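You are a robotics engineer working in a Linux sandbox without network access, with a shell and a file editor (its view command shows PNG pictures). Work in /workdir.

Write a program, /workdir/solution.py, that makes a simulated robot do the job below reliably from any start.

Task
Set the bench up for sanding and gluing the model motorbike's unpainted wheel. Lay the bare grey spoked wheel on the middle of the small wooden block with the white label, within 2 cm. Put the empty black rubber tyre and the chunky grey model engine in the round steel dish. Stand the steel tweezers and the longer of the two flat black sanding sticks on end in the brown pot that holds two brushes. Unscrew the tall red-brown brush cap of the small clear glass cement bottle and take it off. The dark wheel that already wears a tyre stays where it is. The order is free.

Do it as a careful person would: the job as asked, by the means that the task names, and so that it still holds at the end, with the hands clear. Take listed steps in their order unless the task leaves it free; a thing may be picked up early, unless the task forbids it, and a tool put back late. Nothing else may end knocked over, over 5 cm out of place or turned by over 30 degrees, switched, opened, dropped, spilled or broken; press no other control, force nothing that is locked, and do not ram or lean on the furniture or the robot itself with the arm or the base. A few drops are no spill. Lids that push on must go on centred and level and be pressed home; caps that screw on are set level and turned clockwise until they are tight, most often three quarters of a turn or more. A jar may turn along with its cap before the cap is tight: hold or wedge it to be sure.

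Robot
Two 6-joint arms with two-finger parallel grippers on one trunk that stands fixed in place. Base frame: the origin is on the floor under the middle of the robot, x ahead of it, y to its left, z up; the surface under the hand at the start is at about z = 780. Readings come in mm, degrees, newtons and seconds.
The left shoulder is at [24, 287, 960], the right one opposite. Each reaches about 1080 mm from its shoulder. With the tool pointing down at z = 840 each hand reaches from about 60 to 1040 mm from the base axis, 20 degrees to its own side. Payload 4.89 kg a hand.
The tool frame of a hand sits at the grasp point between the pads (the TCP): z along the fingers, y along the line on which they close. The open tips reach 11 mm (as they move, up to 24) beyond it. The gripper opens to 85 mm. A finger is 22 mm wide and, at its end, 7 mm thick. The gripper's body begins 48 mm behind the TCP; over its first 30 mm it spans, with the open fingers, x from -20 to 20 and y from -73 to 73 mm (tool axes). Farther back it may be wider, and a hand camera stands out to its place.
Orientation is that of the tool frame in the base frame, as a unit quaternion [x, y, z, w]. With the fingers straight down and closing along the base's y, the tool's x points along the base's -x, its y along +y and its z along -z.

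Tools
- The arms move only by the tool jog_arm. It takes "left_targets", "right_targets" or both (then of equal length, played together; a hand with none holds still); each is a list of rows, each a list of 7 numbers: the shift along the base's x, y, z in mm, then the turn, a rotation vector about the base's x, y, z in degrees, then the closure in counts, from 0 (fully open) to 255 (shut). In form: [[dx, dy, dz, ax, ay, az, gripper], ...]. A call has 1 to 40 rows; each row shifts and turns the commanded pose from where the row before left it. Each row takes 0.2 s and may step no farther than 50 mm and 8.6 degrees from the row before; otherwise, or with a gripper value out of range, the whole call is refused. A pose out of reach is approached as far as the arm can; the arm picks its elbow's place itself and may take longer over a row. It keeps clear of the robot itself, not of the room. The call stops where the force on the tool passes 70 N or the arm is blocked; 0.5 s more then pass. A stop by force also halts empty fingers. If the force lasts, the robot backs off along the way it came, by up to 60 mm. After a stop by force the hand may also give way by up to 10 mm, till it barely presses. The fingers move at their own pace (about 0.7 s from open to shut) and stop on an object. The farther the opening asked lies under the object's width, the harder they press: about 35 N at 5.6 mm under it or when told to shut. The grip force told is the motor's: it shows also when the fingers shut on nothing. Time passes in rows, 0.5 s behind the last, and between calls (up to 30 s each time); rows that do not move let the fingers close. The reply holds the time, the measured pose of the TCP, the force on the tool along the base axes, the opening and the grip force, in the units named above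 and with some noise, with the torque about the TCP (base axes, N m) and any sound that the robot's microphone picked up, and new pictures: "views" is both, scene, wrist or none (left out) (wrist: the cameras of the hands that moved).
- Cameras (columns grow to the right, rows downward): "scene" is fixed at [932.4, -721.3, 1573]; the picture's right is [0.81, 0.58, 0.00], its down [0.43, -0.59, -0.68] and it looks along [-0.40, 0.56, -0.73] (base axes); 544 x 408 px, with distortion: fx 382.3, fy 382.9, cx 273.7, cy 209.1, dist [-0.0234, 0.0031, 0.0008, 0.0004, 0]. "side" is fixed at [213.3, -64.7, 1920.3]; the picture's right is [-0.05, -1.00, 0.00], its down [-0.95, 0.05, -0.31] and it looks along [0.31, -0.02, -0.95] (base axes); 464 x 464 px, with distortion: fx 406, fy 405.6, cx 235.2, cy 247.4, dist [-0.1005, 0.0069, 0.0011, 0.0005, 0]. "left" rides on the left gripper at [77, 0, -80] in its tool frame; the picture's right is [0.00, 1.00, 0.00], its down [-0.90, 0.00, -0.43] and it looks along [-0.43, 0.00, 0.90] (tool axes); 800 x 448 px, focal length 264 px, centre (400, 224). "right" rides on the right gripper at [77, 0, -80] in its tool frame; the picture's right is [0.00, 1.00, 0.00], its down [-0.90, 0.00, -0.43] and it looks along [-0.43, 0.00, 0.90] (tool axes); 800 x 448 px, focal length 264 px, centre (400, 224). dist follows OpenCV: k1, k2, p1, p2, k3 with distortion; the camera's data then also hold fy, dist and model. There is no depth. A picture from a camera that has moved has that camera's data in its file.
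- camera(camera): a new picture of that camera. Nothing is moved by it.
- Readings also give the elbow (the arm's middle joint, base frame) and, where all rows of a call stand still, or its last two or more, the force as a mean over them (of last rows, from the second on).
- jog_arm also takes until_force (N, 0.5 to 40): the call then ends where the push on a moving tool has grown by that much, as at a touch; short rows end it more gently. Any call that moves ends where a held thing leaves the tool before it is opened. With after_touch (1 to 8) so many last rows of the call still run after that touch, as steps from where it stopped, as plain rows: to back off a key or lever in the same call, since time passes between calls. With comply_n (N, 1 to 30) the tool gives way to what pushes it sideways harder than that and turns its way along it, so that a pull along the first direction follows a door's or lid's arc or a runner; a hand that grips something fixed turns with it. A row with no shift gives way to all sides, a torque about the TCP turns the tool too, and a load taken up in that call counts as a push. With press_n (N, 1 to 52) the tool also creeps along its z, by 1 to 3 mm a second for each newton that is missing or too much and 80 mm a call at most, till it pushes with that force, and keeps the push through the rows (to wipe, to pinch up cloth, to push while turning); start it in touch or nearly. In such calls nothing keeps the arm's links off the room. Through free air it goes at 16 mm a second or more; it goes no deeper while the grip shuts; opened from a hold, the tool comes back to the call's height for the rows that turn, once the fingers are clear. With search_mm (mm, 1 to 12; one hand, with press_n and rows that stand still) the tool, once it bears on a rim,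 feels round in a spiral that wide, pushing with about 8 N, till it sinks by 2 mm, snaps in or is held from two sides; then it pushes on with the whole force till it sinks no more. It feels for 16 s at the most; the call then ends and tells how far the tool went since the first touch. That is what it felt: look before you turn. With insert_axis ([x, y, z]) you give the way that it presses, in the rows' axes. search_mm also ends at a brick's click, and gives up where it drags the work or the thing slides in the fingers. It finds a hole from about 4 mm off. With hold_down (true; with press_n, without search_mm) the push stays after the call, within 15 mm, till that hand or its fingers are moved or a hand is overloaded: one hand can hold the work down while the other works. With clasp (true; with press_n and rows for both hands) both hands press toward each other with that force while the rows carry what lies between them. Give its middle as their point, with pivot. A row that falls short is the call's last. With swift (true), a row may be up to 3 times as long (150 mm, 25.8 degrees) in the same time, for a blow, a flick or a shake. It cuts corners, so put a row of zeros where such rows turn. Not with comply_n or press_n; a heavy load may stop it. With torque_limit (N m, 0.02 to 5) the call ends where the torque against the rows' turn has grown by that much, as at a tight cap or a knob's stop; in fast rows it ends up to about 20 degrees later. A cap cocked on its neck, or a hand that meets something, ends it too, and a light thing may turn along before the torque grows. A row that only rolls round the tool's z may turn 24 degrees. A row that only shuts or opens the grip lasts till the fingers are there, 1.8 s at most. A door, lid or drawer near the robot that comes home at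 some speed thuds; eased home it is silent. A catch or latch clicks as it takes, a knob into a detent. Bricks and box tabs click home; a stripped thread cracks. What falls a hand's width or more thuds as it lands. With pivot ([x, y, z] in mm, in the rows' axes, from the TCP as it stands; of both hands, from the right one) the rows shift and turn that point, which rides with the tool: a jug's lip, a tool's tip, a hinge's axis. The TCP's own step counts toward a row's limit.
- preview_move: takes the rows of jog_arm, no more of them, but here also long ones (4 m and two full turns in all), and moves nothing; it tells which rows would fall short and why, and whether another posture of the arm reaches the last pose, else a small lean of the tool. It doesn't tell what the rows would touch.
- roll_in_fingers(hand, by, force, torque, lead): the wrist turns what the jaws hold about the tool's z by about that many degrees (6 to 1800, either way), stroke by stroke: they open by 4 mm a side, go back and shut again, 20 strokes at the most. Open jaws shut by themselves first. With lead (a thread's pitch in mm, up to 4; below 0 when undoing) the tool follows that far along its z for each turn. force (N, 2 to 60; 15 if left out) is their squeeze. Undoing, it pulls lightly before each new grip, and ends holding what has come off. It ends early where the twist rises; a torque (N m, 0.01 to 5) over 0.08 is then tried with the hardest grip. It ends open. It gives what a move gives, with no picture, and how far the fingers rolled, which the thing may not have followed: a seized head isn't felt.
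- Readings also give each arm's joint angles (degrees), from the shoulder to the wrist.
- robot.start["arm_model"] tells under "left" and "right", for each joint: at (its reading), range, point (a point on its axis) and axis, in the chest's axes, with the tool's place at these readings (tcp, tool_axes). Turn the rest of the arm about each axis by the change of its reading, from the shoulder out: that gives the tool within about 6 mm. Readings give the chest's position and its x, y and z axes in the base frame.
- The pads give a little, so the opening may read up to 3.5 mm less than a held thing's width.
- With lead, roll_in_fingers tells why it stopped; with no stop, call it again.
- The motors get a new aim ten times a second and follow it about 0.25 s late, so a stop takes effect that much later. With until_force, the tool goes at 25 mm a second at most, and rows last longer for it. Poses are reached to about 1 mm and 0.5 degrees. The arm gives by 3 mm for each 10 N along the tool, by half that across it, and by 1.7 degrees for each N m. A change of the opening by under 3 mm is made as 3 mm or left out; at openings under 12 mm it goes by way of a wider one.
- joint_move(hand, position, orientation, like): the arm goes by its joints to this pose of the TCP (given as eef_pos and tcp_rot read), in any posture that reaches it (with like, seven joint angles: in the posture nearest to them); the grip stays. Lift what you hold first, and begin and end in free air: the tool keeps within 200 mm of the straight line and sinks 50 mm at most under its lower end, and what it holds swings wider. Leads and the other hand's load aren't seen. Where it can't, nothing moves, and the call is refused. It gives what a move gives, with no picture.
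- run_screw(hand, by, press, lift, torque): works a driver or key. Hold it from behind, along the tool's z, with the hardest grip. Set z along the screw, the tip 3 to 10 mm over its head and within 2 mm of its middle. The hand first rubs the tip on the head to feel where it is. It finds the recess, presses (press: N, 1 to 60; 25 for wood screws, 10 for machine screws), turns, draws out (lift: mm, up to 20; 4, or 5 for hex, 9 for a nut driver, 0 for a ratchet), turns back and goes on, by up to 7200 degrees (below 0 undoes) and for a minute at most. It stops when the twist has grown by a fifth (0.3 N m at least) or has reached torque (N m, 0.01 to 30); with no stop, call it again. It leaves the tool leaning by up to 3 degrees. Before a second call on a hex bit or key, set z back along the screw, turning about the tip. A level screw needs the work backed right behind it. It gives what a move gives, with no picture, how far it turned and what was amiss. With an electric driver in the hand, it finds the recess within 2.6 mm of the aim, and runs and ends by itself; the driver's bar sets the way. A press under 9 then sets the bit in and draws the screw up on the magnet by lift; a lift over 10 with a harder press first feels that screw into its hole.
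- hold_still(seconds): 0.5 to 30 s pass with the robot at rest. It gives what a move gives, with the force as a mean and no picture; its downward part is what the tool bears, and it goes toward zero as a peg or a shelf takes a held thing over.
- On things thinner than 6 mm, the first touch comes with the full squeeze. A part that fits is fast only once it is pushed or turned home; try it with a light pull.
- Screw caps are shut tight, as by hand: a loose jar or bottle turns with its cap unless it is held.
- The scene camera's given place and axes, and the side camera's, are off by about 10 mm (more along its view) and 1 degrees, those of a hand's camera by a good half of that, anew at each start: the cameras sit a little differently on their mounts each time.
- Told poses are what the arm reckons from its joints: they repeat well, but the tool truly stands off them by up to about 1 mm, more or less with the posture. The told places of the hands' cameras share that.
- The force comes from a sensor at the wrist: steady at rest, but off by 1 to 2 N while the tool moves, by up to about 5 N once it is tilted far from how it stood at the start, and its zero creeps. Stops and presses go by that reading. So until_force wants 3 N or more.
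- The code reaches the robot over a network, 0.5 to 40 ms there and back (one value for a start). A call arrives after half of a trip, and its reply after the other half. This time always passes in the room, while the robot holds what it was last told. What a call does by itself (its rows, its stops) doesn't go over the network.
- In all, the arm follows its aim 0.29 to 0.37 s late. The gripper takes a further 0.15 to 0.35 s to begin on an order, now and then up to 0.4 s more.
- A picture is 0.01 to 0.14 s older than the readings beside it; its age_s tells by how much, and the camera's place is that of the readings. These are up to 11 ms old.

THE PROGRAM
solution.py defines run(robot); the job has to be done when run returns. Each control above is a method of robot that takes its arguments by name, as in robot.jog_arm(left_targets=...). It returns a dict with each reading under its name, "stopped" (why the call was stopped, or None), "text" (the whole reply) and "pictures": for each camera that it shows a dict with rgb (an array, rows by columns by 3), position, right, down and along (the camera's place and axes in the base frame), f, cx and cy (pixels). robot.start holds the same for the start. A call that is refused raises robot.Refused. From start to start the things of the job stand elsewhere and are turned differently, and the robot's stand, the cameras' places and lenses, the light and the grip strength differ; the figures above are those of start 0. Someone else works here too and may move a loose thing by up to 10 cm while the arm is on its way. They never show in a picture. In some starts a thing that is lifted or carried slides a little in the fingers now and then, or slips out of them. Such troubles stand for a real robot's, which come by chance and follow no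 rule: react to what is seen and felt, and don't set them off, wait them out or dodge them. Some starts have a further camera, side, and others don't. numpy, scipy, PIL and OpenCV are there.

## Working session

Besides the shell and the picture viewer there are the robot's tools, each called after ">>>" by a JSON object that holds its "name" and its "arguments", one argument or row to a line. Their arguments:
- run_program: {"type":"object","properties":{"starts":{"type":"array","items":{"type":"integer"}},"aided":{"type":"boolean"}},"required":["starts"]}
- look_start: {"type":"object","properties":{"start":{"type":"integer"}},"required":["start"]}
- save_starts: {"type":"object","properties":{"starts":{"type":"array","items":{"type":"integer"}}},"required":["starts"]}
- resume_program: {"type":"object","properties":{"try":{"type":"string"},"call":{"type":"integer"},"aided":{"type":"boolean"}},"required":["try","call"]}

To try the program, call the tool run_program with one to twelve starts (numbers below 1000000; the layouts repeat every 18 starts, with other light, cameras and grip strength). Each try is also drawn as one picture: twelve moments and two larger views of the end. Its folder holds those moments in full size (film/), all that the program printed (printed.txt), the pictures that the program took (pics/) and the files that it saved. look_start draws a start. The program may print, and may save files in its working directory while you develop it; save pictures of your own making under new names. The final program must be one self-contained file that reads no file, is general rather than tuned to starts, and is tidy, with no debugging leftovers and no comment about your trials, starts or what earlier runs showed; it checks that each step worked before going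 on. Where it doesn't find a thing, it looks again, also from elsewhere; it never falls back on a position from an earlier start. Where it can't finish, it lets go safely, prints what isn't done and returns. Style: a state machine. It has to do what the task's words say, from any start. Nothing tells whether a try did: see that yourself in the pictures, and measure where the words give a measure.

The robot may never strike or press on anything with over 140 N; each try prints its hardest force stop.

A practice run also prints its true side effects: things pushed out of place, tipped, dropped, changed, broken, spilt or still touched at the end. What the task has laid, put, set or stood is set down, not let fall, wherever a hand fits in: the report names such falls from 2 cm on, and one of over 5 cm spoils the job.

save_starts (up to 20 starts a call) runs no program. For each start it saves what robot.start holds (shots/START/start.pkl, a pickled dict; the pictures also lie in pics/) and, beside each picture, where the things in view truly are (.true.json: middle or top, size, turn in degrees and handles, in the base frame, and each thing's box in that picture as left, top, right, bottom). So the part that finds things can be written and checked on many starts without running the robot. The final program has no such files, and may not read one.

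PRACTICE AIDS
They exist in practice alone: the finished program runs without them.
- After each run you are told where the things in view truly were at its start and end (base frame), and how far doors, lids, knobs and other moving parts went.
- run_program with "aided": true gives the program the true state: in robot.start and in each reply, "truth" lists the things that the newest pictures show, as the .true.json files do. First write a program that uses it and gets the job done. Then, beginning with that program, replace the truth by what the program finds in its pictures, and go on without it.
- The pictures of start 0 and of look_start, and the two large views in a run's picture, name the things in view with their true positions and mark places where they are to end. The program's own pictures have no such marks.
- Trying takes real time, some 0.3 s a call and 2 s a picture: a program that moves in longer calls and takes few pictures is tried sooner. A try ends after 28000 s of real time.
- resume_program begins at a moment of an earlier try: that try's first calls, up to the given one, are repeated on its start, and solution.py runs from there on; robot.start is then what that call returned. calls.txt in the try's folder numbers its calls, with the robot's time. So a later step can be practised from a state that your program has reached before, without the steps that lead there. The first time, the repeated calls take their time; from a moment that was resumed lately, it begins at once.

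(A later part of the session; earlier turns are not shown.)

```bash
cd /workdir && cat src/55_cap.py src/60_job.py; cat dev/wrap.py; cat build.sh
```

```text
# ---------------------------------------------------------------------------- the bottle and its cap

BOTTLE_WIDTH, CAP_WIDTH = 41.0, 27.5
CAP_GRIP = np.array([0, 0, tip_reach(CAP_WIDTH) - 4])       # where the cap is held, in the tool frame
STROKE = 60.0           # how far the cap is turned with one grip
PITCH = 2.7             # how far it rises in a full turn


def holding_pose(bottle, yaw):
    """The hand that holds the bottle comes in nearly level, and takes it low down."""
    return pose_with(bottle.point(0, 0, 16.5), [0, 0, tip_reach(BOTTLE_WIDTH) - 7], yaw, -60)


def turning_pose(bottle, yaw, up=0.0):
    """The hand that turns the cap leans the other way, and swings about the bottle's axis."""
    return pose_with(bottle.point(0, 0, 51 + up), CAP_GRIP, yaw, 35)


def choose_hands(rig, bottle, failed):
    """The best way for two hands to meet at the bottle, as (holder, its yaw, turner, its yaw in mid stroke); or None."""
    best, best_merit = None, -np.inf
    for holder, direction in itertools.product((rig.left, rig.right), range(0, 360, 5)):
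        turner = rig.other(holder)
        for yaw in holder.yaws(direction, bottle.at):
            hold = holding_pose(bottle, yaw)
            merit = ease(rig, holder, [hold, drawn_back(hold, 30), drawn_back(hold, 60)], 62, (1, 1.5)).min()
            merit -= 15 * sum(abs(wrap(yaw - other)) < 15 for other in failed)
            for off in range(-80, 81, 10) if merit > best_merit else []:
                for middle in turner.yaws(direction + off, bottle.at):
                    poses = [turning_pose(bottle, middle + swing, up) for swing in (-STROKE / 2, 0, STROKE / 2) for up in (0, 55)]
                    alone = ease(rig, turner, poses, 38, (1, 0)).min()
                    together = rig.gaps(turner, poses, 38, hold, BOTTLE_WIDTH)[0].min()
                    total = min(merit, alone + 2, 1.5 * together + 12) - abs(off) / 100
                    if together > -4 and total > best_merit:
                        best, best_merit = (holder, yaw, turner, middle), total
    return best


def choose_cap_rest(rig, arm, bottle, refused):
    """A pose that lays the cap on its side on a bare, level patch near the bottle."""
    span = np.hypot(*np.mgrid[-7:8, -7:8]) * BENCH_GRID.cell
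    highest = ndimage.maximum_filter(rig.relief.height, footprint=span <= 33)[::2, ::2].ravel()
    places = BENCH_GRID.points()[::2, ::2].reshape(-1, 2)
    away = np.linalg.norm(places - bottle.at[:2], axis=-1)
    costs = np.where(away > 75, away / 20 + 2.5 * np.maximum(highest - MAT - 2, 0), np.inf)
    options = [(pose_with([*places[k], MAT + 13.5] + 15 * heading(yaw), CAP_GRIP, yaw, -55), costs[k])
               for k in np.argsort(costs)[:60] for direction in range(0, 360, 20) for yaw in arm.yaws(direction, places[k])]
    poses, costs = (np.array(column) for column in zip(*options))
    merits = np.minimum(ease(rig, arm, poses, 38, (1, 1)), ease(rig, arm, raised(poses, 60), 38, (0, 0)) + 5)
    merits -= costs + np.abs(poses[:, 3] - arm.pose[3]) / 40
    for pose in refused:
        merits -= 5 * (np.linalg.norm(poses[:, :2] - pose[:2], axis=1) < 30)
    if not np.isfinite(merits.max()):
        raise Setback("there is no place for the cap")
    best = [poses[k] for k in np.argsort(-merits)[:12] if np.isfinite(merits[k])]
    return next((pose for pose in best if len(next(rig.routes(arm, arm.pose, raised(pose, 18)), [])) == 3), best[0])


# ---------------------------------------------------------------------------- the job

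ATTEMPTS = 10           # setbacks after which a part of the job is given up


class Machine:
    """A state machine. Each state is a method that does one step, checks it, and returns the next state or None.

    It begins at start. A setback leads to recover, and too many of them to give_up."""

    def __init__(self, bench):
        self.bench, self.rig = bench, bench.rig
        self.done, self.setback, self.setbacks = False, None, 0

    def run(self):
        state = self.start
        while state and self.setbacks <= ATTEMPTS + 2:
            try:
                state = state()
            except (Setback, self.rig.robot.Refused) as setback:
                print(f"{state.__name__}: {setback}")
                self.setback, self.setbacks = setback, self.setbacks + 1
                state = self.recover if self.setbacks <= ATTEMPTS else self.give_up
        return self.done

    def search(self):
        """Looks over the whole bench again, from other places than before, for a thing that was not to be seen."""
        self.setbacks += 2
        self.bench.survey([self.setback.shape], 5.0 * self.setbacks)
        return self.start


class Transfer(Machine):
    """Takes one thing to its goal."""

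    def __init__(self, bench, cargo):
        super().__init__(bench)
        self.cargo, self.grasp, self.seat, self.slipped_at = cargo, None, None, None
        self.failed, self.refused = [], []      # grasps and seats that have been tried
        self.taken = [side for other, side in bench.placed.items() if other.goal is cargo.goal]

    @property
    def arm(self):
        return self.grasp.arm

    def holding(self):
        return self.grasp is not None and self.rig.holding(self.arm, self.cargo.width, self.cargo.leeway)

    def check_hold(self):
        if not self.holding():
            raise Setback(f"the {self.cargo.shape.name} has left the fingers")

    def start(self):
        bench, cargo = self.bench, self.cargo
        if cargo in bench.placed:
            return self.check_place
        goal, spot = bench.locate(cargo.goal), bench.locate(cargo.shape)
        bench.shape_relief(cargo.shape)
        self.grasp = choose_grasp(self.rig, cargo, spot, goal, self.taken, self.failed)
        bench.shape_relief()
        if self.grasp is None:
            bench.suspect(cargo.shape, spot.at)
            raise Setback(f"no hand can take the {cargo.shape.name} to the {cargo.goal.name}")
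        return self.approach

    def approach(self):
        rig, arm = self.rig, self.arm
        rig.park(rig.other(arm))
        rig.grip(arm, self.cargo.gape)
        hover = rig.above(arm, self.grasp.pose, 20)
        self.bench.confirm(arm, self.cargo.shape, hover)
        rig.travel(arm, hover)
        return self.take

    def take(self):
        """Feels for the ground beside the thing, grips it at the right height above that, and lifts it."""
        rig, cargo, grasp, arm = self.rig, self.cargo, self.grasp, self.arm
        self.bench.suspect(cargo.shape, grasp.spot.at)
        self.bench.handled.add(cargo.shape)
        swing = (tip_reach(cargo.width) - tip_reach(cargo.gape)) * np.cos(np.radians(grasp.pose[4]))
        ground = raised(grasp.pose, -cargo.tips - swing)
        rig.feel(arm, raised(ground, -10))
        rise = arm.pose[2] - ground[2] + 1
        if grasp.spot.at[2] > MAT + 4:
            rise = max(rise, -3)
        elif grasp.spot.at[2] + rise > MAT + 3.5 + len(self.failed):
            raise Setback(f"a finger came down on something beside the {cargo.shape.name}")
        if abs(rise) > 8:
            raise Setback(f"the fingers did not come down beside the {cargo.shape.name}")
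        grasp.pose, grasp.spot = raised(grasp.pose, rise), Spot(grasp.spot.at + [0, 0, rise], grasp.spot.turn)
        rig.move(arm, [grasp.pose], 4)
        cargo.seize(rig, arm)
        if not rig.gripping(arm, cargo.width, cargo.leeway):
            raise Setback(f"the fingers did not shut on the {cargo.shape.name}")
        self.bench.remove(cargo.shape)
        arm.load = cargo.balls(grasp)
        rig.move(arm, [raised(grasp.pose, 15)], 8)
        return self.carry

    def plan_seat(self, goal):
        """Chooses how to set the thing down, and returns the pose from which it is lowered."""
        self.seat = choose_seat(self.rig, self.cargo, self.grasp, goal, self.taken, self.refused)
        if self.seat is None:
            raise NoWay(f"the {self.cargo.goal.name} is out of reach")
        return self.rig.above(self.arm, self.seat.pose, 20)

    def carry(self):
        """Takes the thing over its goal, making up for any swing of it in the fingers."""
        bench, cargo, grasp = self.bench, self.cargo, self.grasp
        self.check_hold()
        goal = bench.locate(cargo.goal)
        hover = self.plan_seat(goal)
        bench.confirm(self.arm, cargo.goal, hover)
        droop = cargo.droop(bench, grasp, hover)
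        if abs(droop - grasp.droop) > 2:
            grasp.droop = droop
            self.arm.load = cargo.balls(grasp)
            hover = self.plan_seat(goal)
        self.rig.travel(self.arm, hover)
        self.check_hold()
        return self.set_down

    def set_down(self):
        cargo, (lowest, highest) = self.cargo, self.cargo.rests
        left = self.rig.feel(self.arm, raised(self.seat.pose, -9), 3.5)
        self.check_hold()
        if left is None or not lowest <= left - 9 <= highest:
            self.bench.suspect(cargo.goal, self.bench.spots[cargo.goal].at)
            raise Setback(f"the {cargo.shape.name} did not come to rest in its place")
        self.bench.placed[cargo] = bearing(self.seat.offset)
        self.bench.shape_relief()
        self.rig.let_go(self.arm, cargo.release)
        return self.check_place

    def check_place(self):
        self.bench.revisit(self.cargo.goal)
        self.done = self.bench.has_arrived(self.cargo)
        if not self.done:
            raise Setback(f"the {self.cargo.shape.name} is not in its place")

    def put_back(self):
        """Sets the held thing down where it came from, or else where the hand is."""
        with suppress(NoWay):
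            self.rig.travel(self.arm, self.rig.above(self.arm, self.grasp.pose, 20))
        self.bench.suspect(self.cargo.shape, self.carried_at())
        self.rig.put_down(self.arm)

    def carried_at(self):
        return self.arm.pose[:3] + tool_axes(self.arm.pose) @ self.grasp.in_tool(0, 0, 0)

    def find_fallen(self):
        """Looks for a thing that has slipped out. If it did so by its goal and lies nowhere around, it has fallen in."""
        bench, cargo = self.bench, self.cargo
        place, self.slipped_at = self.slipped_at, None
        goal = bench.locate(cargo.goal)
        try:
            spot = bench.locate(cargo.shape)
            place, inside = spot.at, cargo.inside(spot, goal)
        except Lost:
            inside = goal.distance(place) < 120
            if not inside:
                raise
        if inside:
            bench.spots.pop(cargo.shape, None)
            bench.placed[cargo] = bearing(place - goal.at)
            bench.shape_relief()
        return self.start

    def recover(self):
        rig, bench, cargo = self.rig, self.bench, self.cargo
        moved, lost = isinstance(self.setback, Moved), isinstance(self.setback, Lost)
        if self.holding():
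            rig.rise(self.arm)
            self.refused += [self.seat] if self.seat and not moved else []
            if self.seat and not lost and (moved or len(self.refused) % 4):
                return self.carry
            self.put_back()
        elif self.grasp:
            if len(self.arm.load):
                self.slipped_at, self.arm.load = self.carried_at(), NO_LOAD
                bench.suspect(cargo.shape, self.slipped_at)
            rig.grip(self.arm, max(cargo.gape, self.arm.opening))
            rig.rise(self.arm)
        self.failed += [self.grasp] if self.grasp and not moved else []
        self.grasp = self.seat = None
        return self.search if lost else self.start if self.slipped_at is None else self.find_fallen

    def give_up(self):
        if self.holding():
            self.put_back()
        for arm in (self.rig.left, self.rig.right):
            arm.load = NO_LOAD
            self.rig.grip(arm, max(self.cargo.gape, arm.opening))
            self.rig.rise(arm)


class Uncapping(Machine):
    """One hand holds the bottle while the other unscrews the cap, lifts it off and lays it down."""

    def __init__(self, bench):
        super().__init__(bench)
        self.bottle, self.holder, self.turner = None, self.rig.left, self.rig.right
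        self.yaw = self.middle = 0.0            # the holder's yaw, and the turner's in mid stroke
        self.turned, self.lifted = 0.0, False
        self.failed, self.refused = [], []      # yaws of the holder and rests for the cap that have been tried

    def cap_pose(self, swing, up=0.0):
        return turning_pose(self.bottle, self.middle + swing, up)

    def start(self):
        if self.lifted:
            return self.check_cap
        self.bottle = self.bench.locate(BOTTLE)
        return self.hold_bottle

    def hold_bottle(self):
        rig, bench = self.rig, self.bench
        bench.shape_relief(BOTTLE)
        hands = choose_hands(rig, self.bottle, self.failed)
        bench.shape_relief()
        if hands is None:
            bench.suspect(BOTTLE, self.bottle.at)
            raise Setback("the hands can't meet at the bottle")
        self.holder, self.yaw, self.turner, self.middle = hands
        rig.park(self.turner)
        rig.grip(self.holder, BOTTLE_WIDTH + 21)
        hold = holding_pose(self.bottle, self.yaw)
        bench.confirm(self.holder, BOTTLE, rig.above(self.holder, drawn_back(hold, 55)))
        bench.suspect(BOTTLE, self.bottle.at)
        rig.travel(self.holder, drawn_back(hold, 55))
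        if rig.feel(self.holder, hold, 5) is not None:
            raise Setback("the fingers met something on their way to the bottle")
        if abs(rig.grip(self.holder, BOTTLE_WIDTH - 12) - BOTTLE_WIDTH) > 3:
            raise Setback("the fingers did not shut on the bottle")
        return self.reach_cap

    def reach_cap(self):
        rig, turner, first = self.rig, self.turner, self.cap_pose(-STROKE / 2)
        rig.grip(turner, CAP_WIDTH + 14)
        rig.travel(turner, rig.above(turner, first, 45))
        if rig.feel(turner, first, 5) is not None:
            raise Setback("the fingers met something on their way to the cap")
        self.turned = 0.0
        return self.turn_cap

    def turn_cap(self):
        if abs(self.rig.grip(self.turner, CAP_WIDTH - 12) - CAP_WIDTH) > 3.5:
            raise Setback("the fingers did not shut on the cap")
        self.rig.move(self.turner, [self.cap_pose(swing - STROKE / 2, swing / 360 * PITCH) for swing in np.linspace(0, STROKE, 10)[1:]])
        self.turned += STROKE
        return self.lift_cap if self.turned > 400 else self.swing_back

    def swing_back(self):
        if self.turned > 900:
            raise Setback("the cap does not come loose")
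        self.rig.grip(self.turner, CAP_WIDTH + 9)
        self.rig.move(self.turner, [self.cap_pose(STROKE / 2 - swing) for swing in np.linspace(0, STROKE, 10)[1:]])
        return self.turn_cap

    def pull_on_bottle(self):
        self.rig.reply = self.rig.robot.hold_still(seconds=0.5)
        return self.rig.reading(self.holder, "wrist_force")[2]

    def lift_cap(self):
        """Lifts the cap a little at first: if it is still on its thread, the hand on the bottle feels that."""
        rig, turner = self.rig, self.turner
        down, before = turner.pose, self.pull_on_bottle()
        rig.move(turner, [raised(down, 6)], 2)
        self.lifted = self.pull_on_bottle() - before < 2
        if not self.lifted or rig.feel(turner, raised(down, 54), 6) is not None:
            rig.move(turner, [down], 2)
            return self.swing_back
        under = tool_axes(turner.pose).T @ [0, 0, -1.0]
        turner.load = np.array([[*(CAP_GRIP + depth * under), radius] for depth, radius in ((0, 14), (15, 14), (38, 5))])
        return self.release_bottle

    def at_bottle(self, arm):
        return self.bottle is not None and self.bottle.distance(arm.pose) < 50 and arm.pose[2] < self.bottle.at[2] + 110

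    def release_bottle(self):
        if self.at_bottle(self.holder):
            self.rig.let_go(self.holder, 19, 55)
        self.rig.park(self.holder)
        return self.lay_cap if self.rig.holding(self.turner, CAP_WIDTH, 3.5) else self.check_cap

    def lay_cap(self):
        rig, turner = self.rig, self.turner
        rest = choose_cap_rest(rig, turner, self.bottle, self.refused)
        self.refused.append(rest)
        rig.travel(turner, raised(rest, 18))
        left = rig.feel(turner, raised(rest, -10), 3.5)
        if left is None or left > 20:
            raise Setback("the cap did not come to rest")
        rig.grip(turner, CAP_WIDTH + 10)
        turner.load = NO_LOAD
        rig.move(turner, [raised(turner.pose, 40)], 10)
        return self.check_cap

    def check_cap(self):
        self.turner.load = NO_LOAD
        if not self.bench.inspect(self.bottle.point(0, 0, BOTTLE.height)):
            raise Setback("the bottle is out of sight")
        cap = fit(self.bench.scan.views, BOTTLE, self.bottle, self.bottle.at[2] + np.array([-3, 12]))
        self.done = self.lifted = cap.score < BOTTLE.least - 0.1
        if not self.done:
            raise Setback("the cap is still on the bottle")

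    def withdraw(self):
        """Takes the empty hands off the cap and the bottle."""
        self.turner.load = NO_LOAD
        if self.at_bottle(self.turner):
            self.rig.grip(self.turner, CAP_WIDTH + 14)
            self.rig.move(self.turner, [raised(self.turner.pose, 45)], 10)
        if self.at_bottle(self.holder):
            self.rig.let_go(self.holder, 19, 55)
        for arm in (self.turner, self.holder):
            self.rig.rise(arm)

    def recover(self):
        if self.rig.holding(self.turner, CAP_WIDTH, 3.5):
            self.rig.rise(self.turner)
            return self.release_bottle
        self.withdraw()
        self.failed += [] if self.lifted or isinstance(self.setback, Moved) else [self.yaw]
        return self.search if isinstance(self.setback, Lost) else self.start

    def give_up(self):
        if self.rig.holding(self.turner, CAP_WIDTH, 3.5):
            if self.at_bottle(self.holder):
                self.rig.let_go(self.holder, 19, 55)
            self.rig.put_down(self.turner)
        self.withdraw()


class Job(Machine):
    """Surveys the bench, does the parts of the job one by one, and looks them over again."""

    def __init__(self, robot):
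        super().__init__(Bench(Rig(robot)))
        self.waiting = [Wheel(), Engine(), Tyre(), Tweezers(), Stick()]
        self.arrived, self.cap_off = dict.fromkeys(self.waiting, False), False

    def start(self):
        self.bench.survey(SHAPES)
        return self.move_next

    def move_next(self):
        if not self.waiting:
            return self.uncap
        cargo = self.waiting.pop(0)
        self.arrived[cargo] = Transfer(self.bench, cargo).run()
        return self.move_next

    def uncap(self):
        self.cap_off = Uncapping(self.bench).run()
        return self.review

    def review(self):
        """Sees that nothing has left its place in the meantime, and takes back to it what has."""
        for goal in LEDGES:
            cargoes = [cargo for cargo in self.bench.placed if cargo.goal is goal]
            if cargoes:
                self.bench.revisit(goal)
            for cargo in [cargo for cargo in cargoes if not self.bench.has_arrived(cargo)]:
                self.arrived[cargo] = Transfer(self.bench, cargo).run()
        return self.finish

    def finish(self):
        for arm in (self.rig.left, self.rig.right):
            self.rig.park(arm)

    def recover(self):
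        for arm in (self.rig.left, self.rig.right):
            self.rig.rise(arm)
        return self.start if self.waiting else self.finish

    def give_up(self):
        return None

    def report(self):
        undone = [f"the {cargo.shape.name} is not at the {cargo.goal.name}" for cargo, arrived in self.arrived.items() if not arrived]
        undone += [] if self.cap_off else ["the cap is not off the bottle"]
        return "Not done: " + "; ".join(undone) if undone else "The job is done."


def run(robot):
    job = Job(robot)
    job.run()
    print(job.report())


# ======== development logging ========
import pickle, time, traceback
NAMES={'wheel':'grey spoked wheel','tyre':'black rubber tyre','engine':'grey model engine','tweezers':'steel tweezers','sanding stick':'broad sanding stick','cement bottle':'glass cement bottle','wooden block':'wooden display base','steel dish':'steel parts dish','brush pot':'brush pot'}
np.set_printoptions(suppress=True, precision=1, linewidth=200)
import builtins
LOG = open('log.txt', 'w'); CALLS = open('replies.txt', 'w')
def print(*a, **k):
    line = ' '.join(str(x) for x in a); LOG.write(line + '\n'); LOG.flush()
    if not line.startswith((' ', '[')) or line.startswith('      !'): builtins.print(line[:200])
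class Proxy:
    def __init__(s, robot):
        s.r, s.start, s.Refused, s.T, s.n, s.t, s.views, s.tag = robot, robot.start, robot.Refused, {}, 0, 0, [], ''
        s.note(robot.start); s.armed = False
    def note(s, rep):
        s.t = rep.get('t', s.t)
        for t in rep.get('truth') or []:
            p = t.get('centre') or t.get('top')
            if p is None: continue
            o = s.T.get(t['name'])
            if o is not None:
                q = o.get('centre') or o.get('top')
                if np.linalg.norm(np.subtract(p, q)) > 3 and t['name'] not in ('tweezer leg', 'dish'): print(f"      ~{s.n} {t['name']} {np.array(q)} -> {np.array(p)} yaw {o.get('yaw')}->{t.get('yaw')}")
            s.T[t['name']] = t
    def __getattr__(s, name):
        def call(**k):
            drop = name == 'jog_arm' and s.armed and s.tag.split(':')[0] in ('carry', 'lay_cap') and s.holder() + '_targets' in k and len(k[s.holder() + '_targets']) > 6
            if drop:
                key = s.holder() + '_targets'; rows = [list(r) for r in k[key]]; at = int(RNG.integers(2, len(rows) - 1)); rows = rows[:at + 1]
                for r in rows[max(at - 1, 0):]: r[6] = max(r[6] - 55, 0)
                k = {key: rows}; s.armed = False; print(f"      DROP at row {at}")
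            rep = getattr(s.r, name)(**k); s.n += 1; s.note(rep)
            if drop: rep['stopped'] = 'the held thing left the tool (injected)'
            CALLS.write(f"== {s.n} {name} {s.tag}\n{rep.get('text', '')}\n")
            if rep.get('stopped') and 'as was asked' not in rep['stopped']: print(f"      ! call {s.n}: {rep['stopped']}")
            extra = [l for l in rep.get('text', '').split('\n') if 'sound' in l.lower() or 'thud' in l.lower()]
            if extra: print(f"      ! call {s.n}: {extra}")
            return rep
        return call
    def err(s, shape, spot):
        t = s.T.get(NAMES[shape.name]) if shape.name != 'steel dish' else s.T.get('dish')
        if t is None: return ''
        c = np.array((t.get('centre') or t.get('top'))[:2]); yaw = t.get('yaw', 0)
        if shape is ENGINE: c = c + 7.2 * heading(yaw)[:2] + 1.3 * heading(yaw + 90)[:2]
        if shape is TWEEZERS: c = c - 2 * heading(yaw + 90)[:2]
        return f"err {spot.at[:2] - c} turn {wrap(spot.turn - yaw) if shape.turnable else 0:.0f}"
def patch(cls, name, after):
    if not hasattr(cls, name): return
    old = getattr(cls, name)
    def new(self, *a, **k):
        out = old(self, *a, **k); after(self, out, *a); return out
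    setattr(cls, name, new)
def run(robot):
    P = Proxy(robot); t0 = time.time()
    def keep(rig, v, arm):
        d = {k: x for k, x in vars(v).items() if k not in ('tone', 'ink', 'edges', 'grain', 'free', 'rgb')}
        P.views.append(dict(view=d, rgb=v.rgb, call=P.n, tag=P.tag, pose=arm.pose.copy(), load=arm.load.copy(), opening=float(rig.reading(arm, 'opening')), truth=dict(P.T))); v.log = d
    patch(Rig, 'look', keep)
    patch(View, 'remount', lambda v, *a: hasattr(v, 'log') and v.log.update(eye=v.eye, axes=v.axes))
    patch(Rig, 'feel', lambda rig, out, arm, *a: print(f"      feel {out if out is None else round(out, 1)} at {arm.pose}"))
    for c in (Cargo, Tyre): patch(c, 'seize', lambda c, out, rig, arm: print(f"      squeeze {rig.reading(arm, 'opening')} {rig.reading(arm, 'grip_force')}"))
    patch(Bench, 'note', lambda b, out, shape, c, *a: print(f"      look {shape.name} at {c[:2]}: " + ' '.join(f"{l.at[:2].round()}{l.score:.2f}{'c' if l.close else ''}{'F' if l.look is FLAT_TWEEZERS else ''}" for l in b.leads[shape])))
    patch(Bench, 'locate', lambda b, out, shape, *a: print(f"      located {shape.name} {out.at} {out.turn:.0f} s {out.score:.2f} {P.err(shape, out)}"))
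    patch(Stick, 'droop', lambda c, out, *a: print(f"      droop {out}"))
    def show_found(cls):
        patch(cls, 'in_place', lambda c, out, found, goal, views: print(f"      in_place {c.shape.name} {out} " + f"{(found.at - goal.at).round()}{found.score:.2f}"))
    show_found(Wheel); show_found(Cargo); show_found(Tyre)
    patch(Transfer, 'plan_seat', lambda j, out, *a: print(f"      seat {j.seat.pose} off {j.seat.offset} m {j.seat.merit:.1f}"))
    patch(Uncapping, 'hold_bottle', lambda j, out: print(f"      holder {j.holder.name} {j.yaw:.0f} turner {j.middle:.0f}"))
    patch(Uncapping, 'pull_on_bottle', lambda j, out: print(f"      pull {out}"))
    patch(Bench, 'survey', lambda b, out, shapes, *a: print(f"      lamp {b.rig.lamp} true {P.T.get('lamp head', {}).get('centre')} mounts {b.rig.mounts}\n" + '\n'.join(f"      {s.name}: " + ' '.join(f"{l.at[:2].round()}{l.score:.2f}" for l in b.leads[s]) + ' ' + (P.err(s, b.leads[s][0]) if b.leads[s] else '') for s in shapes)))
    patch(Transfer, 'start', lambda j, out: j.grasp and print(f"      grasp {j.arm.name} {j.grasp.pose}"))
    def trace(cls, name):
        old = getattr(cls, name)
        def new(self):
            P.tag = ('survey' if name == 'search' or (cls is Job and name == 'start') else name) + ':' + (self.cargo.shape.name if cls is Transfer else 'cap' if cls is Uncapping else '')
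            print(f"[{P.n} t{P.t:.0f} r{time.time() - t0:.0f}] {P.tag}", flush=True); return old(self)
        new.__name__ = name; setattr(cls, name, new)
    for cls in (Job, Transfer, Uncapping):
        for name in STATES:
            if hasattr(cls, name): trace(cls, name)
    try:
        job = Job(P); P.holder = lambda: 'left' if len(job.rig.left.load) else 'right'
        drops, moves = dict(DROPS), dict(MOVES)
        def arm_drop(name):
            P.armed = drops.get(name, 0) > 0; drops[name] = drops.get(name, 0) - 1
        patch(Transfer, 'take', lambda j, out: arm_drop(j.cargo.shape.name))
        patch(Uncapping, 'release_bottle', lambda j, out: arm_drop('cap'))
        old_locate = Bench.locate
        def locate(b, shape):
            spot = old_locate(b, shape); due = moves.get(shape.name, 0) > 0 and (shape not in LEDGES or P.tag.startswith('carry'))
            if due:
                moves[shape.name] -= 1; shift = RNG.uniform(25, 100) * heading(RNG.uniform(0, 360)); spot.at = spot.at + shift; b.shape_relief(); print(f"      MOVE {shape.name} {shift}")
            return spot
        Bench.locate = locate
        old_carry = Transfer.carry
        def carry(j):
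            name = j.cargo.shape.name
            if scatter.get(name, 0) > 0 and j.holding():
                scatter[name] -= 1; j.setbacks = 0; j.failed = []
                for _ in range(30):
                    to = np.array([RNG.uniform(350, 850), RNG.uniform(-280, 280), 800, j.arm.pose[3] + RNG.uniform(-50, 50), j.arm.pose[4] + RNG.uniform(0, 30)])
                    to = raised(j.rig.above(j.arm, to), RNG.uniform(0, 70))
                    if min(s.distance(to) for k, s in j.bench.spots.items() if k in (POT, DISH, BOTTLE)) < 90: continue
                    with suppress(NoWay):
                        j.rig.travel(j.arm, to); j.rig.grip(j.arm, j.cargo.gape + 10); print(f"      SCATTER at {to}")
                        raise Setback('injected')
            return old_carry(j)
        carry.__name__ = 'carry'; Transfer.carry = carry; scatter = dict(SCATTER)
        if ONLY:
            job.waiting = [c for c in job.waiting if c.shape.name in ONLY]
            if 'cap' not in ONLY: job.uncap = job.finish
        job.run(); print(job.report())
    except Exception: traceback.print_exc(); print(traceback.format_exc())
    CALLS.flush()
    pickle.dump(P.views, open('log.pkl', 'wb'))
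    import resource; print(f"end calls {P.n} t {P.t:.0f} real {time.time() - t0:.0f} rss {resource.getrusage(0).ru_maxrss // 1024}")
ONLY = ['tweezers', 'sanding stick']
DROPS = {}
SCATTER = {'tweezers': 5, 'sanding stick': 2}
MOVES = {}
RNG = np.random.default_rng()
STATES = 'start search approach take carry find_fallen set_down check_place hold_bottle reach_cap turn_cap lift_cap release_bottle lay_cap recover finish review give_up put_back check_cap'.split()
#!/bin/bash
cd /workdir; if [ "$1" = dev ]; then cat src/*.py dev/wrap.py > solution.py; else cat src/*.py > solution.py; fi; python3 -m py_compile solution.py && wc -l solution.py
```

```bash
cd /workdir && cat dev/t_flat.py dev/v_at.py tools/logs.py tools/sub.py tools/brief.sh; ls runs | tail -20; grep -n "sanding stick" runs/028_start121/log.txt | cut -c1-220 | head -80
```

```text
import sys,os; os.environ['OMP_NUM_THREADS']=os.environ['OPENBLAS_NUM_THREADS']='1'; sys.path.insert(0,'/workdir/tools')
from logs import *
np.set_printoptions(suppress=True,linewidth=220)
run=sys.argv[1]; lo,hi=int(sys.argv[2]),int(sys.argv[3])
before=[d['v'] for d in views(run,lambda d:d['tag']=='survey:' and abs(d['pose'][4])<60)]
L=views(run,lambda d:lo<=d['call']<=hi and not d['tag'].startswith('survey'),False)
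groups=[]
for d in L:
    if groups and len(groups[-1])<4 and d['tag']==groups[-1][0]['tag'] and abs(d['pose'][3]-groups[-1][0]['pose'][3])<.1: groups[-1].append(d)
    else: groups.append([d])
for g in groups:
    if len(g)<3: continue
    V=[d['v'] for d in g]
    for v in V: v.mask_robot(13); v.tone=tones(v.rgb); v.edges=edge_field(v.tone)
    eye=np.mean([v.eye for v in V],0); p=g[0]['pose']; c=eye+heading(p[3])*(eye[2]-790)*np.tan(np.radians(p[4]+13))
    t=g[-1]['truth']['steel tweezers']; tc=np.array(t['centre']); sc=Scan(V,Grid.around(c,161.5,1.5))
    print(g[0]['call'],c[:2].round(),'true',tc,t['yaw'])
    for name,sh in (('flat',FLAT_TWEEZERS),('edge',TWEEZERS)):
        for foot in [782]+([865] if tc[2]>860 else []):
            F=sc.find(sh,foot,4,4)
            print('   ',name,foot,' '.join(f"{'*' if f.distance(tc)<8 else ''}{f.at.round()}{f.turn:.0f} {f.score:.2f}/{fit(before,sh,f,(f.at[2]-1,f.at[2]+1),(1,.4)).score:.2f}" for f in F))
            for f in F:
                if f.distance(tc)<8 and name=='flat': print('        ',showing(V,sh,f.pose)[0][0].round(2)); break
    for v in V: del v.tone,v.edges
import sys; sys.path.insert(0,'/workdir/tools')
from logs import *
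ims=[]
for a in sys.argv[1:]:
    run,lo,hi,name=a.split(':'); n=0
    for d in views(run,lambda d:int(lo)<=d['call']<=int(hi),False)[:4]:
        t=d['truth'][NAMES[{'t':'tweezers','s':'sanding stick','e':'engine','y':'tyre','w':'wheel'}[name]]]; u=d['v'].project(np.array(t['centre'])).round().astype(int)
        im=np.pad(d['v'].rgb,((130,130),(130,130),(0,0)))[max(u[1],0):,max(u[0],0):][:260,:260]; ims.append(cv2.resize(im,(390,390),interpolation=cv2.INTER_CUBIC))
show('a',tile(ims,4),0.7)
import sys; sys.path.insert(0,'/workdir/tools')
from data import *
def views(run,pred=lambda d:True,full=True):
    L=[d for d in pickle.load(open(f'/workdir/runs/{run}/log.pkl','rb')) if pred(d)]
    for d in L:
        v=View.__new__(View); v.__dict__.update(d['view']); v.rgb=d.pop('rgb').astype(np.float32); d['v']=v
        if full: v.mask_robot(13); v.tone=tones(v.rgb); v.edges=edge_field(v.tone)
    return L
def tile(ims,cols):
    h=max(i.shape[0] for i in ims); w=max(i.shape[1] for i in ims); rows=-(-len(ims)//cols); o=np.zeros((rows*h,cols*w,3),np.float32)
    for k,i in enumerate(ims): o[k//cols*h:k//cols*h+i.shape[0],k%cols*w:k%cols*w+i.shape[1]]=i if i.ndim==3 else i[...,None]
    return o
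def dot(im,u,c=(255,0,0),r=2):
    for p in np.reshape(u,(-1,2)): cv2.circle(im,(int(round(p[0])),int(round(p[1]))),r,c,-1)
def sub(p,*pairs):
    s=open(p).read()
    for a,b in pairs:
        assert s.count(a)==1,(p,a,s.count(a))
        s=s.replace(a,b)
    open(p,'w').write(s)
#!/bin/bash
for r in "$@"; do echo "=== $r"; grep -v "look \|turn_cap\|line_up\|approach\|check_place\|set_down\|located\|carry:[a-z ]*$" runs/$r/log.txt | grep -v "~.*\(wheel\|tyre\|engine\|tweezers\|stick\)" | cut -c1-170; done
022_start103
022_start106
023_start103
023_start108
023_start109
024_start110
024_start111
024_start112
025_start113
025_start114
025_start115
026_start116
026_start117
026_start118
027_start118
027_start119
027_start120
028_start121
028_start122
028_start123
7:      sanding stick: [490. 408.]0.49 [ 903. -100.]0.45 [ 904. -120.]0.27 [1051.   56.]0.22 err [-411.5  508.5] turn 84
146:[443 t463 r874] start:sanding stick
148:      look sanding stick at [490.5 408.5]: [ 903. -100.]0.45 [ 904. -120.]0.27 [1051.   56.]0.22 [490. 407.]0.40c
149:      look sanding stick at [ 903.2 -100.1]: [490. 407.]0.40c [1051.   56.]0.22 [ 902. -102.]0.60c
150:      located sanding stick [ 902.3 -101.9  782.6] -154 s 0.60 err [ 0.3 -1.9] turn -0
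152:[471 t488 r917] approach:sanding stick
153:[479 t502 r935] take:sanding stick
156:      ~485 broad sanding stick [ 903. -100.  785.] -> [ 903. -100.  800.] yaw -151.0->-151.0
157:      ~487 broad sanding stick [ 903. -100.  800.] -> [421.  -9. 866.] yaw -151.0->-125.0
158:      ~488 broad sanding stick [421.  -9. 866.] -> [426.  -5. 782.] yaw -125.0->-125.0
161:[488 t518 r957] recover:sanding stick
162:[490 t520 r959] find_fallen:sanding stick
164:      look sanding stick at [422.5 -13. ]: [552. -13.]0.37 [422. 117.]0.37 [292. -13.]0.37 [ 422. -143.]0.37 [425.  -4.]0.88c [424.  -3.]0.54c
165:      located sanding stick [425.   -3.8 780.5] -125 s 0.88 err [-1.   1.2] turn -0
166:[502 t528 r977] start:sanding stick
168:      located sanding stick [425.   -3.8 780.5] -125 s 0.88 err [-1.   1.2] turn -0
170:[502 t528 r977] approach:sanding stick
171:[510 t544 r995] take:sanding stick
174:new: the fingers did not shut on the sanding stick
175:[517 t554 r1008] recover:sanding stick
176:[519 t556 r1011] start:sanding stick
178:      look sanding stick at [425.   -3.8]: [555.  -4.]0.37 [425. 126.]0.37 [295.  -4.]0.37 [ 425. -134.]0.37 [425.  -6.]0.87c [426.  -8.]0.45c
179:      located sanding stick [425.5  -6.3 779.5] -125 s 0.87 err [-0.5 -1.3] turn -0
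181:[531 t563 r1028] approach:sanding stick
182:[539 t579 r1048] take:sanding stick
185:      ~545 broad sanding stick [425.  -5. 782.] -> [426.  -5. 798.] yaw -125.0->-125.0
186:      ~547 broad sanding stick [426.  -5. 798.] -> [829. 271. 943.] yaw -125.0->-85.0
188:      ~548 broad sanding stick [829. 271. 943.] -> [836. 221. 791.] yaw -85.0->-92.0
192:[548 t594 r1075] recover:sanding stick
195:[550 t595 r1086] find_fallen:sanding stick
198:      ~552 broad sanding stick [833. 221. 792.] -> [823. 222. 792.] yaw -96.0->-102.0
200:      look sanding stick at [830.4 268.5]: [960. 268.]0.37 [700. 268.]0.37 [830. 138.]0.37 [818. 224.]0.61c [820. 223.]0.60c [820. 223.]0.60c
201:      located sanding stick [817.5 224.4 791. ] -102 s 0.61 err [-2.5  2.4] turn 1
202:[562 t603 r1130] start:sanding stick
204:      located sanding stick [817.5 224.4 791. ] -102 s 0.61 err [-2.5  2.4] turn 1
206:[562 t603 r1131] approach:sanding stick
207:[568 t612 r1141] take:sanding stick
210:new: the fingers did not shut on the sanding stick
211:[575 t623 r1182] recover:sanding stick
212:[577 t626 r1203] start:sanding stick
214:      look sanding stick at [817.5 224.4]: [948. 224.]0.37 [818. 354.]0.37 [688. 224.]0.37 [818.  94.]0.37 [960. 268.]0.36 [819. 226.]0.68c [820. 225.]0.64c
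215:      located sanding stick [818.9 225.8 788. ] -101 s 0.68 err [-2.1  1.8] turn 0
217:[589 t635 r1269] approach:sanding stick
218:[595 t644 r1314] take:sanding stick
222:new: the fingers did not shut on the sanding stick
223:[602 t654 r1355] recover:sanding stick
224:      ~603 broad sanding stick [818. 225. 789.] -> [819. 225. 785.] yaw -97.0->-98.0
225:[604 t658 r1364] start:sanding stick
227:      look sanding stick at [818.9 225.8]: [949. 226.]0.37 [819. 356.]0.37 [689. 226.]0.37 [819.  96.]0.37 [960. 268.]0.36 [818. 227.]0.83c [817. 227.]0.74c
228:      located sanding stick [818.  226.9 782.6] -97 s 0.83 err [-1.   1.9] turn 1
230:[616 t667 r1384] approach:sanding stick
231:[622 t676 r1394] take:sanding stick
234:      ~628 broad sanding stick [819. 225. 785.] -> [818. 225. 800.] yaw -98.0->-98.0
235:[628 t685 r1428] carry:sanding stick
240:      ~630 broad sanding stick [818. 225. 800.] -> [830. 213. 791.] yaw -98.0->-90.0
243:[630 t687 r1443] recover:sanding stick
244:[632 t689 r1461] find_fallen:sanding stick
247:      ~634 broad sanding stick [826. 213. 791.] -> [817. 213. 791.] yaw -92.0->-95.0
249:      ~637 broad sanding stick [817. 213. 791.] -> [813. 213. 792.] yaw -95.0->-96.0
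250:      look sanding stick at [780.1 192.4]: [910. 192.]0.37 [780. 322.]0.37 [650. 192.]0.37 [780.  62.]0.37 [813. 215.]0.54c [812. 215.]0.52c [812. 215.]0.52c [811. 214.]0.52c [811. 214.]0.52c
251:      located sanding stick [812.7 215.  786. ] 84 s 0.54 err [0.7 2. ] turn 180
252:[644 t697 r1556] start:sanding stick
254:      located sanding stick [812.7 215.  786. ] 84 s 0.54 err [0.7 2. ] turn 180
256:[644 t697 r1557] approach:sanding stick
257:[650 t707 r1590] take:sanding stick
260:new: the fingers did not shut on the sanding stick
261:[657 t719 r1668] recover:sanding stick
262:[659 t722 r1683] start:sanding stick
264:      look sanding stick at [812.7 215. ]: [943. 215.]0.37 [813. 345.]0.37 [683. 215.]0.37 [813.  85.]0.37 [650. 192.]0.36 [780.  62.]0.36 [811. 215.]0.56c [811. 215.]0.56c [811. 215.]0.55c [809. 214.]0.52c
265:      located sanding stick [810.7 214.5 786. ] 83 s 0.56 err [-0.3  1.5] turn 180
267:[671 t730 r1717] approach:sanding stick
268:[677 t738 r1737] take:sanding stick
271:new: the fingers did not shut on the sanding stick
272:[684 t749 r1788] recover:sanding stick
273:[686 t752 r1800] start:sanding stick
275:      look sanding stick at [810.7 214.5]: [941. 215.]0.37 [811. 345.]0.37 [681. 215.]0.37 [811.  85.]0.37 [650. 192.]0.36 [780.  62.]0.36 [811. 215.]0.52c [809. 215.]0.52c [809. 199.]0.28c
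276:      located sanding stick [811.2 215.  785. ] 83 s 0.52 err [0.2 2. ] turn 180
278:[698 t760 r1831] approach:sanding stick
279:[706 t775 r1873] take:sanding stick
282:new: the fingers did not shut on the sanding stick
```

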